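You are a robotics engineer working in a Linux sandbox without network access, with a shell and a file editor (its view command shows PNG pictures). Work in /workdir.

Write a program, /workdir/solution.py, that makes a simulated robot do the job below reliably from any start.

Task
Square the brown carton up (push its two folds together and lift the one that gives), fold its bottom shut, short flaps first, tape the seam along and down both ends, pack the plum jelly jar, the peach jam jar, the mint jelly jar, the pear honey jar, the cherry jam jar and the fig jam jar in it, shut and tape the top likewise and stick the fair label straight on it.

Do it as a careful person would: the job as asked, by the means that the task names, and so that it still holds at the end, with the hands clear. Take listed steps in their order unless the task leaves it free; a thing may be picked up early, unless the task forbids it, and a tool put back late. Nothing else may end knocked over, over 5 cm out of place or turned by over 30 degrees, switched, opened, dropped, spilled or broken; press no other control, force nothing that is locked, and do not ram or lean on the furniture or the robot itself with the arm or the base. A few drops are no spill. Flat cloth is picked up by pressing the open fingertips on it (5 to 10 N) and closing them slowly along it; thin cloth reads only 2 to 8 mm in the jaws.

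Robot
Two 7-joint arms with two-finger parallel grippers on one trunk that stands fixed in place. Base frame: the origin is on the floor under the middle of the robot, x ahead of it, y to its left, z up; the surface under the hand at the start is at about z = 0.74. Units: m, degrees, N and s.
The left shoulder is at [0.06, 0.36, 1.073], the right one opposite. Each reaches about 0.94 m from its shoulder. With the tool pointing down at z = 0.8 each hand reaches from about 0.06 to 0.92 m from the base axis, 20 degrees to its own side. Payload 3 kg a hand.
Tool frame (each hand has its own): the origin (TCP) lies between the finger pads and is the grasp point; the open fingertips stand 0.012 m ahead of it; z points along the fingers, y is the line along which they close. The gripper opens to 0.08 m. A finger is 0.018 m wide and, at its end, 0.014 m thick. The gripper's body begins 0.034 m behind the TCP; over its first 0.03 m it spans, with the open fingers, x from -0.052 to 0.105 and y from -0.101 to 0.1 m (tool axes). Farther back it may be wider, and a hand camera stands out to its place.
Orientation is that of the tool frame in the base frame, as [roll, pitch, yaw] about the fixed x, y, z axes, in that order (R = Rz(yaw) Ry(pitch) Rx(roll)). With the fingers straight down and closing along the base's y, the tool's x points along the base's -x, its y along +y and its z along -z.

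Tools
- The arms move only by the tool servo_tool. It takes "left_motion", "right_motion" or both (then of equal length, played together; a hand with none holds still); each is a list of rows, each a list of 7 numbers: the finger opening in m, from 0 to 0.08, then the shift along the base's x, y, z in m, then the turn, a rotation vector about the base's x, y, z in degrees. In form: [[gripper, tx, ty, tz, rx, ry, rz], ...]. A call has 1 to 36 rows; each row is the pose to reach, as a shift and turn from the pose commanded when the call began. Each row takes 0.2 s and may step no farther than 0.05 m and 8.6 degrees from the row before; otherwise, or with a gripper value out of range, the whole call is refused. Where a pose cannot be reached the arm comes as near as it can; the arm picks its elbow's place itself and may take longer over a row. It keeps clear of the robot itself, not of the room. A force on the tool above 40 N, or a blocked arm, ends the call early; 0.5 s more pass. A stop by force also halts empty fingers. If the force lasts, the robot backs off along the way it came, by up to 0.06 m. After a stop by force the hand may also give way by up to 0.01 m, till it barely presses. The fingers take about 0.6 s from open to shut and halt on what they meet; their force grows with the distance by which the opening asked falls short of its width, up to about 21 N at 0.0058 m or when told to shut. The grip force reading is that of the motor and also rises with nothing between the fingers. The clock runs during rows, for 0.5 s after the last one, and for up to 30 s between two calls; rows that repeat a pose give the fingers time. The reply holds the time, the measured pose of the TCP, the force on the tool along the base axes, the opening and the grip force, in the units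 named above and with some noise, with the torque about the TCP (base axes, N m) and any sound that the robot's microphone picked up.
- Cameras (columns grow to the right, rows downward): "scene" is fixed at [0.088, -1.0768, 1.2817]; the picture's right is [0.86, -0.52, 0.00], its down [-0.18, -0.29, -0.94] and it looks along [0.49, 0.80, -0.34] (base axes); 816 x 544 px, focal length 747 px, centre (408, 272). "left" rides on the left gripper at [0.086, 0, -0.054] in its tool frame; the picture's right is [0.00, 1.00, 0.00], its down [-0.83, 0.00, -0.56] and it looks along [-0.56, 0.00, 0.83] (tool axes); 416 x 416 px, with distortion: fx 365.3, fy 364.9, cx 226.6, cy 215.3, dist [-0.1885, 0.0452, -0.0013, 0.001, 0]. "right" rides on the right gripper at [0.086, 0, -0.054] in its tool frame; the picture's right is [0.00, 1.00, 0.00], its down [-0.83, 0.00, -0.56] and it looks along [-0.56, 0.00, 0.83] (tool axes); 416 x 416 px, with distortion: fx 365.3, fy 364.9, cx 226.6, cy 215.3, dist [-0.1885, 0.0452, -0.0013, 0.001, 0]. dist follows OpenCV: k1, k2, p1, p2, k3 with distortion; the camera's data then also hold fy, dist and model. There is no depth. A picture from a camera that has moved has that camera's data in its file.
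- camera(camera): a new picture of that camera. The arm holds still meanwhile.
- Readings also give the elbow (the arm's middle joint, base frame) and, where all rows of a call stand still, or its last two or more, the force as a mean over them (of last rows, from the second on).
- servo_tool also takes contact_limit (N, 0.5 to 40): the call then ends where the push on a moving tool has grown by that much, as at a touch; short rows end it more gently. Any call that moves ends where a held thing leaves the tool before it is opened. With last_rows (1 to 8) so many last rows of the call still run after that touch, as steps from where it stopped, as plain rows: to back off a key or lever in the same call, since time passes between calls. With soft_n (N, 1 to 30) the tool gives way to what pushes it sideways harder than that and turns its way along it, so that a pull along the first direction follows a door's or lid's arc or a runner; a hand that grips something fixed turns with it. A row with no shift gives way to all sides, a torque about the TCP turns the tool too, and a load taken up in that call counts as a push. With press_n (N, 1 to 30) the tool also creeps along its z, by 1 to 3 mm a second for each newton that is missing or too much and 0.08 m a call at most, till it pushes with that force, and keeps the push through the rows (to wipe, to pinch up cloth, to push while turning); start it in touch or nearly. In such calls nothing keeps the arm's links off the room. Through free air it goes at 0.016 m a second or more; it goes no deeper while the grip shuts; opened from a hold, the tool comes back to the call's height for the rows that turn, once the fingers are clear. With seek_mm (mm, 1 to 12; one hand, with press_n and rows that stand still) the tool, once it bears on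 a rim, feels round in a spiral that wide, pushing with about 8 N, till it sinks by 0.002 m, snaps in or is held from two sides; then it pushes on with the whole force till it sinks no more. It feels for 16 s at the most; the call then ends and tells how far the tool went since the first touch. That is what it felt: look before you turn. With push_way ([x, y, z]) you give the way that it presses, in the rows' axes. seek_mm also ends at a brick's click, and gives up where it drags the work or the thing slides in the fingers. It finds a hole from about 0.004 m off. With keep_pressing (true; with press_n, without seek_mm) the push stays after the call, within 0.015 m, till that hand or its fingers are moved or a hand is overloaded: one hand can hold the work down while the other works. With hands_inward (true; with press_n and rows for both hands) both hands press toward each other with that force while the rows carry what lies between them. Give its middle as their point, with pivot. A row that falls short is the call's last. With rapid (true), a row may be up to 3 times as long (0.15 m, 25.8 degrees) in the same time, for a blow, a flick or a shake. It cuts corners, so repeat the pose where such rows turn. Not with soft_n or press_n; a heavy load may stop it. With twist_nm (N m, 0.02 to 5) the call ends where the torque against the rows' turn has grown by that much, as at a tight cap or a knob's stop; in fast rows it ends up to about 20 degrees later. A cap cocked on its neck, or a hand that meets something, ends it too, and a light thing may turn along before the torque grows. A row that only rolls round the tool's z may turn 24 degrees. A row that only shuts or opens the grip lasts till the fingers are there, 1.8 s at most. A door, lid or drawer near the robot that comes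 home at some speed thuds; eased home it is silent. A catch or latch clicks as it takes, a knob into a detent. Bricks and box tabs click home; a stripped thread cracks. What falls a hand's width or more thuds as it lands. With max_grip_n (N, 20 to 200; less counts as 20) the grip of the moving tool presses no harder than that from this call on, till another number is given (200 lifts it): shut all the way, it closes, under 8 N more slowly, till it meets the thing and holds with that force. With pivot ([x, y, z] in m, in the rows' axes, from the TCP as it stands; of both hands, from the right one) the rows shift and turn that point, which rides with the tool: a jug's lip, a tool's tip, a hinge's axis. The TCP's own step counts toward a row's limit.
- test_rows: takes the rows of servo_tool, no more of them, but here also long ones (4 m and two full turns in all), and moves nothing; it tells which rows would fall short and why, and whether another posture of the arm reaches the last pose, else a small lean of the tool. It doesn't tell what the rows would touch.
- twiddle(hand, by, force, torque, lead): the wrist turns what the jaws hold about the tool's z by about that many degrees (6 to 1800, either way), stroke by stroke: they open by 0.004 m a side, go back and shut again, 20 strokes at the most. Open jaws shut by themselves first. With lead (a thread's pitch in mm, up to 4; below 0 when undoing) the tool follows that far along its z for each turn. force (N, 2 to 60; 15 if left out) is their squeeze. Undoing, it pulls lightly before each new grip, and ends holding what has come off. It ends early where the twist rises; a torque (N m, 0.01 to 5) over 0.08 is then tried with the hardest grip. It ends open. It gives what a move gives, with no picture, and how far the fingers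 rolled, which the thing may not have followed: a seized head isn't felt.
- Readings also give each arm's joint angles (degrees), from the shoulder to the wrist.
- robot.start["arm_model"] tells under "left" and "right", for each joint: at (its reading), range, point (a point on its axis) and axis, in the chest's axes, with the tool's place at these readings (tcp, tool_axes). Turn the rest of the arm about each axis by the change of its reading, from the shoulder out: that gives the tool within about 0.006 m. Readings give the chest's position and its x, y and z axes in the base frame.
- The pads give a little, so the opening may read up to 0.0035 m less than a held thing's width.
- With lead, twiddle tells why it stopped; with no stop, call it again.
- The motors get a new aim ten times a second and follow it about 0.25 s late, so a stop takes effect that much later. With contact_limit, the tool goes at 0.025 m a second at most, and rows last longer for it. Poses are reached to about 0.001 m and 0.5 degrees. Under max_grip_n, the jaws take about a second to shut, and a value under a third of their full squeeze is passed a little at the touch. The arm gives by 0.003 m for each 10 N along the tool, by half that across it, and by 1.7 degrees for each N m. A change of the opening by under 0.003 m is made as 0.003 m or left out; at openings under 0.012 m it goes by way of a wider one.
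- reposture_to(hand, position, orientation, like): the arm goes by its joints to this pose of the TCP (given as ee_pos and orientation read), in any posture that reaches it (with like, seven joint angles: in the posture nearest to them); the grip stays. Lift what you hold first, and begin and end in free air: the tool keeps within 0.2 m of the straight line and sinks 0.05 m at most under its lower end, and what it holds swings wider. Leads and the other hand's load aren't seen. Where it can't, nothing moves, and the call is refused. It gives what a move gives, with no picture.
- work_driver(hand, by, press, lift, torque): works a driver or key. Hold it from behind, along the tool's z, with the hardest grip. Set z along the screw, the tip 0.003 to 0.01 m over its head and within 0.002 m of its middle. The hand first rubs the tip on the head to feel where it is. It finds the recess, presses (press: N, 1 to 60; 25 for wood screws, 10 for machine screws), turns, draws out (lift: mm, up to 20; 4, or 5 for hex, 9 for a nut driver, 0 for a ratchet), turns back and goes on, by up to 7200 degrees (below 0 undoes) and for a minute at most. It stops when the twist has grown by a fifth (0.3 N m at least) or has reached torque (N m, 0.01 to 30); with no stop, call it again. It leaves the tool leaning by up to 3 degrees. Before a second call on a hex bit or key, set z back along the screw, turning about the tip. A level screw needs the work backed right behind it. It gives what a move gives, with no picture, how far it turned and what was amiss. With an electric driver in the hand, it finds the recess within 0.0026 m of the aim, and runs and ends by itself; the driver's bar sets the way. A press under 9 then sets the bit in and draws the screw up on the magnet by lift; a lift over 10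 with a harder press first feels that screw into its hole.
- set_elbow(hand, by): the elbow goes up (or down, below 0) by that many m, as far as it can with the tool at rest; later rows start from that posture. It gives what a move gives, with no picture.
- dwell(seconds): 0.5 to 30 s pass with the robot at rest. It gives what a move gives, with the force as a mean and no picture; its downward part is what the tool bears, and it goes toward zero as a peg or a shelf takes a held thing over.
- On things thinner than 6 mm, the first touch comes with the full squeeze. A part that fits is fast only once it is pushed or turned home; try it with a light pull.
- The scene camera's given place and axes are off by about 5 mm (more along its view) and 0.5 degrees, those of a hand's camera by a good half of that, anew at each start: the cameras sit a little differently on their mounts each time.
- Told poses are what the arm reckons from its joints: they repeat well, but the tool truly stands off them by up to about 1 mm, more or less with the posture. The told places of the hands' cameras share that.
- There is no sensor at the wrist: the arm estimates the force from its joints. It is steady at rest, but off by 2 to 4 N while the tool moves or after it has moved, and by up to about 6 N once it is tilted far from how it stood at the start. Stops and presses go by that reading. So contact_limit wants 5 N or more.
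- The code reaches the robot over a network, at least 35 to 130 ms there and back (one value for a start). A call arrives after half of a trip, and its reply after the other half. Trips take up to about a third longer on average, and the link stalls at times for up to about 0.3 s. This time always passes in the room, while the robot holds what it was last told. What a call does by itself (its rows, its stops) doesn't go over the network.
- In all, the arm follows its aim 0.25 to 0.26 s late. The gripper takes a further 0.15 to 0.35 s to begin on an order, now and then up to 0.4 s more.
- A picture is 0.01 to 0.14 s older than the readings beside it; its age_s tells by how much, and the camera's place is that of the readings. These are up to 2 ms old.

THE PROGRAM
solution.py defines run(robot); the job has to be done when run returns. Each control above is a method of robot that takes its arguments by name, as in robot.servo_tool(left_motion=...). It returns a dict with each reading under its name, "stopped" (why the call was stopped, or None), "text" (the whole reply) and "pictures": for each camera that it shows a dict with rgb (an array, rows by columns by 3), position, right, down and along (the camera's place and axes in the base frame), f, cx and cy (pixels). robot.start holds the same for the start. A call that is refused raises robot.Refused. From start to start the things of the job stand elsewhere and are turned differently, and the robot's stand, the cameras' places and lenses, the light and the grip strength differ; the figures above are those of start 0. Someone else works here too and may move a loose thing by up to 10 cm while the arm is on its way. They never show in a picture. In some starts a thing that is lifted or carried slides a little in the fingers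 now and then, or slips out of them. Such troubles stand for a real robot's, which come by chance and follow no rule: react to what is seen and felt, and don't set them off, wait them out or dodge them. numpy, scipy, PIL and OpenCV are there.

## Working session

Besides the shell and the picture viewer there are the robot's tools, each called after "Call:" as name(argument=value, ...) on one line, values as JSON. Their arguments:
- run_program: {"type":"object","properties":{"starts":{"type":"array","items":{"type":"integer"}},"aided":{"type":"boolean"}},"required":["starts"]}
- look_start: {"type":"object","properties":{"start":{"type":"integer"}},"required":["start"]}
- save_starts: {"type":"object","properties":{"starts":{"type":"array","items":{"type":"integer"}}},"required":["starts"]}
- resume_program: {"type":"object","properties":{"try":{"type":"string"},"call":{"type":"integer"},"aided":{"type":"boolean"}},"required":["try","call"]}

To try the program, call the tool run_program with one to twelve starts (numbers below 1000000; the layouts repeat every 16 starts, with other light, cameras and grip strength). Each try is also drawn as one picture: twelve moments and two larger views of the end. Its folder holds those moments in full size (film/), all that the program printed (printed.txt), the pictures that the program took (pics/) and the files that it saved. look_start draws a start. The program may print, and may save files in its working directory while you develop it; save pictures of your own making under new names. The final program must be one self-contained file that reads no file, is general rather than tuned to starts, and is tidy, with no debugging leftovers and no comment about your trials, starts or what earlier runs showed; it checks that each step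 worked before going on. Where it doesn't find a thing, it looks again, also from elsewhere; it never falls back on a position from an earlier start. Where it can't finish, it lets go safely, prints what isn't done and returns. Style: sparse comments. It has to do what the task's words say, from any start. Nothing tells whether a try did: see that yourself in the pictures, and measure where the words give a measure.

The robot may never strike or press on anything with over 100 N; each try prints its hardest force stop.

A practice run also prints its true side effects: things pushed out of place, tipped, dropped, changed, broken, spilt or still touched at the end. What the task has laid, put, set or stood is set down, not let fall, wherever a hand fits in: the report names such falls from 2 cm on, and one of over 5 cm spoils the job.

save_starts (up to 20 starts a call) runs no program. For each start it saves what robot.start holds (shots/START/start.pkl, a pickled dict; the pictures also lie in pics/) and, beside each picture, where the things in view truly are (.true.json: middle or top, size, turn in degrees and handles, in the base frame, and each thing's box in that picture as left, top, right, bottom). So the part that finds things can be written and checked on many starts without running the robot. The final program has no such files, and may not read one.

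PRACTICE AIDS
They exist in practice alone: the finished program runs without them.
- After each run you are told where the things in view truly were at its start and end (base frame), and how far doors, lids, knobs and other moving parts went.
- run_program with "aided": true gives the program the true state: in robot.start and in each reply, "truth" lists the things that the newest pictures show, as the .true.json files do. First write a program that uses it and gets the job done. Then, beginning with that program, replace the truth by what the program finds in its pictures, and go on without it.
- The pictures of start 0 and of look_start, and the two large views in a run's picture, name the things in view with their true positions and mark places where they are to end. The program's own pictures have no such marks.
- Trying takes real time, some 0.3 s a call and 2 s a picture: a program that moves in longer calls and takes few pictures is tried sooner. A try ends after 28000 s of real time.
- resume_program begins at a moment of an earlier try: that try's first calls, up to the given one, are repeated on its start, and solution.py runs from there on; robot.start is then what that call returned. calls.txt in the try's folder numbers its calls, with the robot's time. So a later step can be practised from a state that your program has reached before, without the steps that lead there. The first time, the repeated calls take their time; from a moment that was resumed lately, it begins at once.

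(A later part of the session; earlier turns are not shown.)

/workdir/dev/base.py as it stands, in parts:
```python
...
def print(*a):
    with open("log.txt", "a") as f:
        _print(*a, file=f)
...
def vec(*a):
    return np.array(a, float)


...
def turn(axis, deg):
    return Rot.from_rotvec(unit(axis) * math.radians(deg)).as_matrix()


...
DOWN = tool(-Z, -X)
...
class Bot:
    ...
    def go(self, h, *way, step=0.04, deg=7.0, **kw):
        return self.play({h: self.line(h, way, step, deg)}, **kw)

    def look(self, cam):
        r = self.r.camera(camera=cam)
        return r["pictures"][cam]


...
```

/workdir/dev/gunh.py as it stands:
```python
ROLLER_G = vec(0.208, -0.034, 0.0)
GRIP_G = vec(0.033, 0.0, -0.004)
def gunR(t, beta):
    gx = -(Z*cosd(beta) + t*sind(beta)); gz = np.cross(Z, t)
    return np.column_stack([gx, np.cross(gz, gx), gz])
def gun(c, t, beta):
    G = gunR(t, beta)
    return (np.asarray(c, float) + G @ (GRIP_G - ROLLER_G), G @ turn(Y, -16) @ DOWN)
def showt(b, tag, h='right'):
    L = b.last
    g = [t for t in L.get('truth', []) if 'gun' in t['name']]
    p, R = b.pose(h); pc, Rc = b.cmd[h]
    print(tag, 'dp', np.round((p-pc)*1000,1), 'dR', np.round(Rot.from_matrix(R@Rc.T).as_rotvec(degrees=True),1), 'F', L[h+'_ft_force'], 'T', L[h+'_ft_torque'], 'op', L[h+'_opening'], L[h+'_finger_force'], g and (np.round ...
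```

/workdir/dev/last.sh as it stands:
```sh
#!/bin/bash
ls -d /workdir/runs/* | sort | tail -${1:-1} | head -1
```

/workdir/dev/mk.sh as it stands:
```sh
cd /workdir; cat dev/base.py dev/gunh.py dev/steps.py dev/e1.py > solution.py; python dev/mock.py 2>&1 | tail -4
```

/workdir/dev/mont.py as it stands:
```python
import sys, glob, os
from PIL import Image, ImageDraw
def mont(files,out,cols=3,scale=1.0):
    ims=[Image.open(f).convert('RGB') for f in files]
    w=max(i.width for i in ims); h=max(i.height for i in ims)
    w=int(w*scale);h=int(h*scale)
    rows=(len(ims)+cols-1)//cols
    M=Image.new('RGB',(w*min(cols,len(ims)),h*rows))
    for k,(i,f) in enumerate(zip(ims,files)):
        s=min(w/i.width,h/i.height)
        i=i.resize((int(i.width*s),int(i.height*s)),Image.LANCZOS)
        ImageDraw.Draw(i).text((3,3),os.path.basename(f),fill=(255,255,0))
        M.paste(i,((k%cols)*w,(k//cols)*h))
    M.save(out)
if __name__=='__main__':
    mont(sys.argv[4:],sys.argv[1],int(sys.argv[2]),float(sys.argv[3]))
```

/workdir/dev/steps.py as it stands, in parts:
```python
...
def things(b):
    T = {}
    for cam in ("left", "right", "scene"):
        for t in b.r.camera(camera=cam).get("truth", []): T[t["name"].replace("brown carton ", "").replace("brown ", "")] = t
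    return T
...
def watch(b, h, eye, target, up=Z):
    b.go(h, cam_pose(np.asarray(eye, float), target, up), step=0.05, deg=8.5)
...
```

View /workdir/v/m.png

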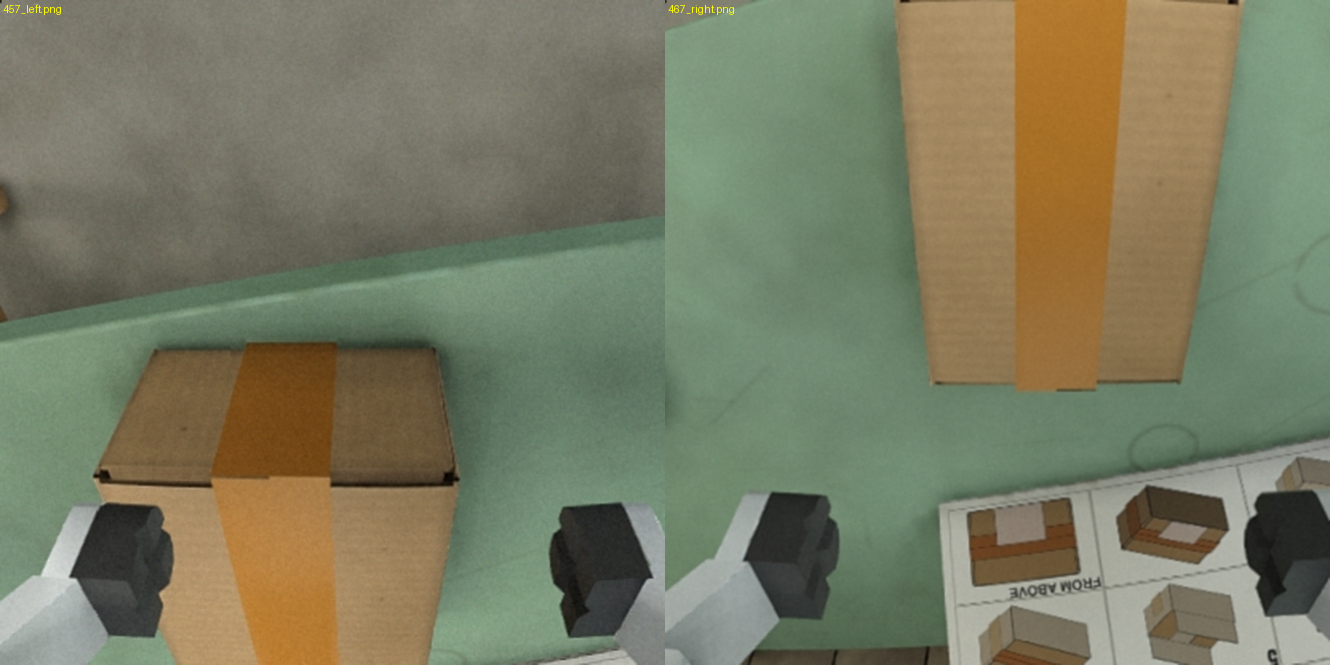

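```bash
cd /workdir
cat > dev/e1.py <<'E'
def run(robot):
    b = Bot(robot)
    b.go('right',(vec(0.80,-0.13,1.0),turn(Y,-30)@DOWN),(vec(0.88,-0.10,0.90),turn(Y,-25)@DOWN)); b.look('right')
    b.go('right',(vec(0.6,-0.4,1.05),DOWN))
    c=vec(0.89,0.277,0.815); u=turn(Z,24)@X; v=np.cross(Z,u)
    watch(b,'left',c-0.15*u+0.12*Z,c-0.02*u); b.look('left')
    watch(b,'left',c-0.12*u+0.12*v+0.06*Z,c-0.03*u); b.look('left')
    watch(b,'left',c-0.07*u+0.17*v+0.03*Z,c-0.03*u); b.look('left')
    T=things(b); print(T['fair label'],T['label feeder'])
E
sh dev/mk.sh
```

```text
mock ok: calls 5 time 14
```

Call:
resume_program(try="051_start0", call=390, aided=true)

```text
start 0: the program crashed; ended at 704 s after 6 calls; force stops 0; side effects: none; picture: runs/052_start0/film.png
truly, at the start (base frame, m): brown carton middle [0.719, 0.002, 0.742], turned -93.0 degrees; plum jelly jar middle [0.672, 0.185, 0.772], turned -42.0 degrees; brown carton inside top [0.679, 0.004, 0.816], turned -93.0 degrees; peach jam jar middle [0.768, 0.168, 0.772], turned -33.0 degrees; mint jelly jar middle [0.875, 0.124, 0.772], turned -79.0 degrees; pear honey jar middle [0.666, -0.368, 0.772], turned -82.0 degrees; cherry jam jar middle [0.765, -0.307, 0.772], turned -82.0 degrees; fig jam jar middle [0.758, -0.384, 0.772], turned -98.0 degrees; fair label middle [0.89, 0.277, 0.815], turned -66.0 degrees; brown carton right bottom flap middle [0.632, -0.171, 0.744], turned to -0.0 degrees (shut 90.0, open 0.0); brown carton back bottom flap middle [0.63, -0.139, 0.751], turned to 0.0 degrees (shut 90.0, open 0.0); brown carton left bottom flap middle [0.642, 0.039, 0.748], turned to 0.0 degrees (shut 90.0, open 0.0); brown carton right wall middle [0.711, -0.175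, 0.744], turned to 2.0 degrees (shut 90.0, open 0.0); brown carton left wall middle [0.72, 0.035, 0.748], turned to 2.0 degrees (shut 90.0, open 0.0); brown carton back wall middle [0.712, -0.142, 0.751], turned to 178.0 degrees (shut 90.0, open 0.0); label feeder middle [0.92, 0.29, 0.777], turned -66.0 degrees
truly, at the end (base frame, m): brown carton middle [0.673, -0.163, 0.787], turned 170.0 degrees; fair label middle [0.89, 0.277, 0.815], turned -66.0 degrees; label feeder middle [0.92, 0.29, 0.777], turned -66.0 degrees; red tape gun middle [0.731, -0.514, 0.769], turned -7.0 degrees; brown carton back top flap middle [0.692, -0.053, 0.833], turned to 90.3 degrees (shut 90.0, open 0.0); brown carton front top flap middle [0.68, -0.127, 0.833], turned to 90.2 degrees (shut 90.0, open 0.0); brown carton left top flap middle [0.754, -0.102, 0.829], turned to 89.9 degrees (shut 90.0, open 0.0); brown carton right top flap middle [0.617, -0.077, 0.829], turned to 89.9 degrees (shut 90.0, open 0.0); brown carton left wall middle [0.791, -0.109, 0.787], turned to 89.3 degrees (shut 90.0, open 0.0); leaflet middle [1.07, -0.03, 0.873], turned -87.0 degrees; brown carton right wall middle [0.581, -0.071, 0.787], turned to 89.3 degrees (shut 90.0, open 0.0); brown carton front bottom flap middle [0.68, -0.127, 0.742], turned to 90.0 degrees (shut 90.0, open 0.0)
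truly, parts that move: brown carton right bottom flap turns from 90 (shut) to 0 (open) degrees: -0 at the start, -0 to -0 on the way, -0 at the end; brown carton back bottom flap turns from 90 (shut) to 0 (open) degrees: 0 at the start, 0 to 0 on the way, 0 at the end; brown carton left bottom flap turns from 90 (shut) to 0 (open) degrees: 0 at the start, 0 to 0 on the way, 0 at the end; brown carton right wall turns from 90 (shut) to 0 (open) degrees: 2 at the start, 2 to 89.3 on the way, 89.3 at the end; brown carton left wall turns from 90 (shut) to 0 (open) degrees: 2 at the start, 2 to 89.3 on the way, 89.3 at the end; brown carton back wall turns from 90 (shut) to 0 (open) degrees: 178 at the start, 90.7 to 178 on the way, 90.7 at the end; brown carton back top flap turns from 90 (shut) to 0 (open) degrees: 34.3 at the start, 34.3 to 90.3 on the way, 90.3 at the end; brown carton front top flap turns from 90 (shut) to 0 (open) degrees: 41.8 at the start, 41.7 to 90.3 on the way, 90.2 at the end
Traceback (most recent call last):
  File "solution.py", line 498, in run
    watch(b,'left',c-0.12*u+0.12*v+0.06*Z,c-0.03*u); b.look('left')
    ~~~~~^^^^^^^^^^^^^^^^^^^^^^^^^^^^^^^^^^^^^^^^^^
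  File "solution.py", line 266, in watch
    b.go(h, cam_pose(np.asarray(eye, float), target, up), step=0.05, deg=8.5)
    ~~~~^^^^^^^^^^^^^^^^^^^^^^^^^^^^^^^^^^^^^^^^^^^^^^^^^^^^^^^^^^^^^^^^^^^^^
  File "solution.py", line 100, in go
    return self.play({h: self.line(h, way, step, deg)}, **kw)
           ~~~~~~~~~^^^^^^^^^^^^^^^^^^^^^^^^^^^^^^^^^^^^^^^^^
  File "solution.py", line 80, in play
    if self.strict and "contact_limit" not in kw: raise RuntimeError("short move")
                                                  ^^^^^^^^^^^^^^^^^^^^^^^^^^^^^^^^
RuntimeError: short move
```

```bash
cd /workdir && D=$(sh dev/last.sh); cut -c1-520 $D/log.txt; python dev/mont.py v/m.png 2 1.7 $(ls $D/pics/*.png | head -4)
```

```text
   TEXT the left wrist leant on something, up to 154 N
   TEXT hardest press of base, trunk or arm so far: 72 N
   TEXT stopped in row 7 (left hand): the arm was blocked; the commanded pose is now the measured one
```

View /workdir/v/m.png

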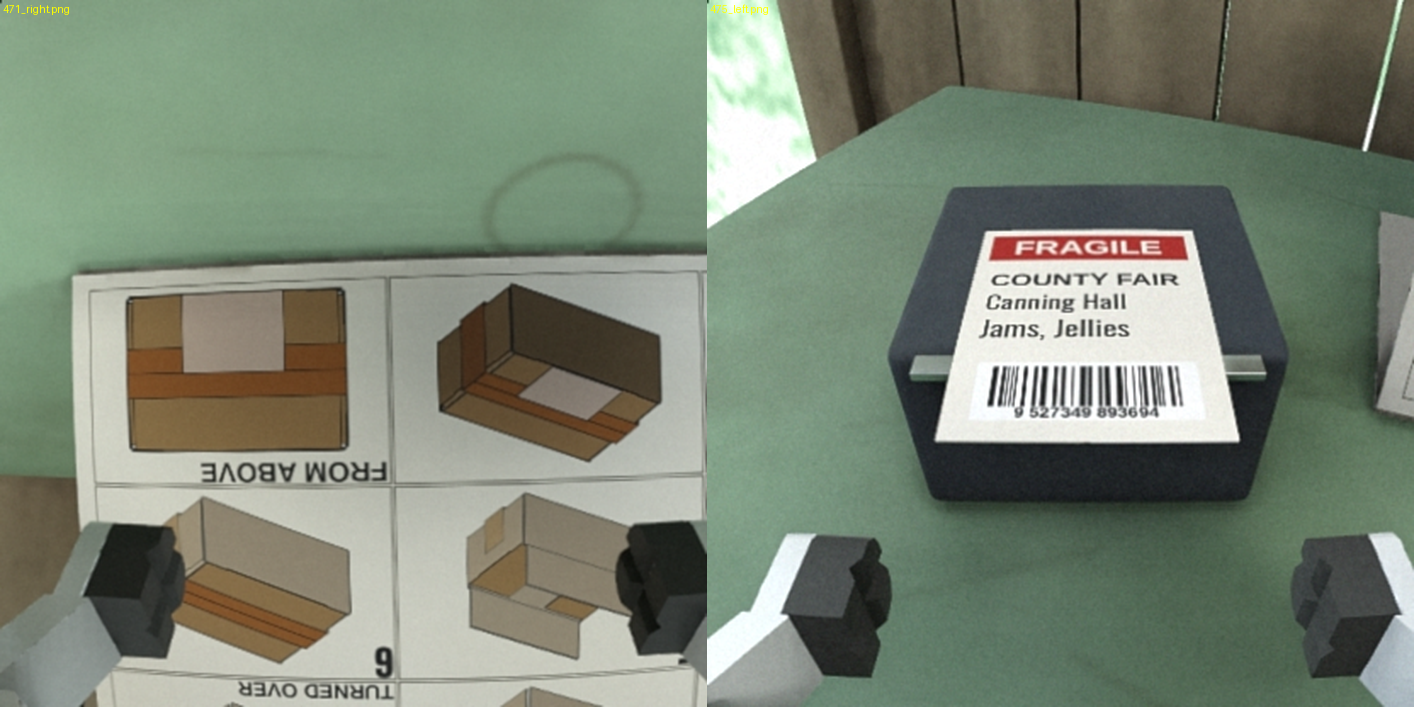

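```bash
cd /workdir && ls dev && cat dev/mk.sh && cat dev/base.py
```

```text
base.py
cam.py
e1.py
feas.py
gunh.py
kin.py
last.sh
mk.sh
mock.py
mont.py
steps.py
cd /workdir; cat dev/base.py dev/gunh.py dev/steps.py dev/e1.py > solution.py; python dev/mock.py 2>&1 | tail -4
import math
import time
import numpy as np
import cv2
from scipy.spatial.transform import Rotation as Rot, Slerp

_print = print
def print(*a):
    with open("log.txt", "a") as f:
        _print(*a, file=f)
np.set_printoptions(precision=4, suppress=True, linewidth=200)
X, Y, Z = np.eye(3)
HANDS = ("left", "right")


def vec(*a):
    return np.array(a, float)


def unit(v):
    v = np.asarray(v, float)
    return v / np.linalg.norm(v)


def turn(axis, deg):
    return Rot.from_rotvec(unit(axis) * math.radians(deg)).as_matrix()


def tool(z, x):
    """Tool axes with the fingers along z and the camera on the side of x."""
    z = unit(z)
    x = unit(np.asarray(x, float) - z * (z @ np.asarray(x, float)))
    return np.column_stack([x, np.cross(z, x), z])


DOWN = tool(-Z, -X)


def angle_between(A, B):
    return math.degrees(Rot.from_matrix(A @ B.T).magnitude())


class Bot:
    def __init__(self, robot):
        self.r = robot
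        self.strict = True
        self.last = robot.start
        self.cmd = {h: self.pose(h) for h in HANDS}
        self.grip = {h: min(0.08, max(0.0, robot.start[h + "_opening"])) for h in HANDS}

    def pose(self, h):
        return (np.array(self.last[h + "_ee_pos"], float),
                Rot.from_euler("xyz", self.last[h + "_orientation"], degrees=True).as_matrix())

    def force(self, h):
        return np.array(self.last[h + "_ft_force"], float)

    def opening(self, h):
        return self.last[h + "_opening"]

    def rows(self, h, path):
        p0, R0 = self.cmd[h]
        return [[float(g), *map(float, p - p0), *map(float, Rot.from_matrix(R @ R0.T).as_rotvec(degrees=True))]
                for p, R, g in path]

    def play(self, paths, **kw):
        n = max(len(p) for p in paths.values())
        paths = {h: list(p) + [p[-1]] * (n - len(p)) for h, p in paths.items()}
        for i in range(0, n, 36):
            part = {h: p[i:i + 36] for h, p in paths.items()}
            self.last = self.r.servo_tool(**{h + "_motion": self.rows(h, p) for h, p in part.items()}, **kw)
            for h, p in part.items():
                self.cmd[h], self.grip[h] = p[-1][:2], p[-1][2]
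            for l in self.last["text"].split("\n"):
                if not l.startswith(("stops so far", "stops so", "time", "left_", "right_", "chest", "left joints", "right joints")):
                    print("   TEXT", l[:200])
            if self.last["stopped"] or "out of reach" in self.last["text"]:
                for h in part:
                    self.cmd[h] = self.pose(h)
                if self.strict and "contact_limit" not in kw: raise RuntimeError("short move")
                return False
        return True

    def line(self, h, way, step=0.04, deg=7.0):
        p0, R0 = self.cmd[h]
        g0 = self.grip[h]
        out = []
        for w in way:
            p, R, g = (tuple(w) + (None, None))[:3]
            p = p0 if p is None else np.asarray(p, float)
            R = R0 if R is None else R
            g = g0 if g is None else g
            n = max(1, math.ceil(np.linalg.norm(p - p0) / step), math.ceil(angle_between(R, R0) / deg))
            rv = Rot.from_matrix(R @ R0.T).as_rotvec()
            out += [(p0 + (p - p0) * k / n, Rot.from_rotvec(rv * k / n).as_matrix() @ R0, g) for k in range(1, n + 1)]
            p0, R0, g0 = p, R, g
        return out

    def go(self, h, *way, step=0.04, deg=7.0, **kw):
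        return self.play({h: self.line(h, way, step, deg)}, **kw)

    def look(self, cam):
        r = self.r.camera(camera=cam)
        return r["pictures"][cam]


def cam_pose(eye, target, up):
    """Tool pose that puts the hand camera at eye, looking at target, with the picture's top towards up."""
    a = unit(np.asarray(target, float) - eye)
    d = -unit(np.asarray(up, float) - a * (a @ np.asarray(up, float)))
    C = np.column_stack([np.cross(d, a), d, a])
    Ct = np.column_stack([vec(0, 1, 0), vec(-0.8271, 0, -0.5621), vec(-0.5621, 0, 0.8271)])
    R = Rot.from_matrix(C @ Ct.T).as_matrix()
    return np.asarray(eye, float) - R @ vec(0.086, 0, -0.054), R


def show(b, tag, hs=HANDS):
    L = b.last
    for h in hs:
        print(tag, h[0], L[h + "_ee_pos"], L[h + "_orientation"], "F", L[h + "_ft_force"], "op", L[h + "_opening"], L[h + "_finger_force"], "q", [round(q) for q in L[h + "_joint angles"]])


def truth(b, cam="scene", names=None, quiet=False):
    r = b.r.camera(camera=cam)
    T = {t["name"].replace("brown carton ", "").replace("brown ", ""): t for t in r.get("truth", [])}
    if not quiet:
        c = T.get("carton")
        print("    TR", c and (c["centre"], c["yaw"], c["tilt"]), {"".join(w[0] for w in n.split()): t["now"] for n, t in sorted(T.items()) if "now" in t})
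    return T


def both(b, left, right, step=0.04, deg=7.0, **kw):
    return b.play({"left": b.line("left", left, step, deg), "right": b.line("right", right, step, deg)}, **kw)


T0 = time.time()


def sind(a): return math.sin(math.radians(a))
def cosd(a): return math.cos(math.radians(a))


def tr(b):
    T = {t["name"].replace("brown carton ", "").replace("brown ", ""): t for t in b.last.get("truth", [])}
    c = T.get("carton")
    print("    tr %.0f/%.0f" % (b.last["time"], time.time() - T0), c and (c["centre"], c["yaw"], c["tilt"]), " ".join("".join(w[0] for w in n.split()) + ":%.0f" % t["now"] for n, t in sorted(T.items()) if "now" in t))
    return T
```

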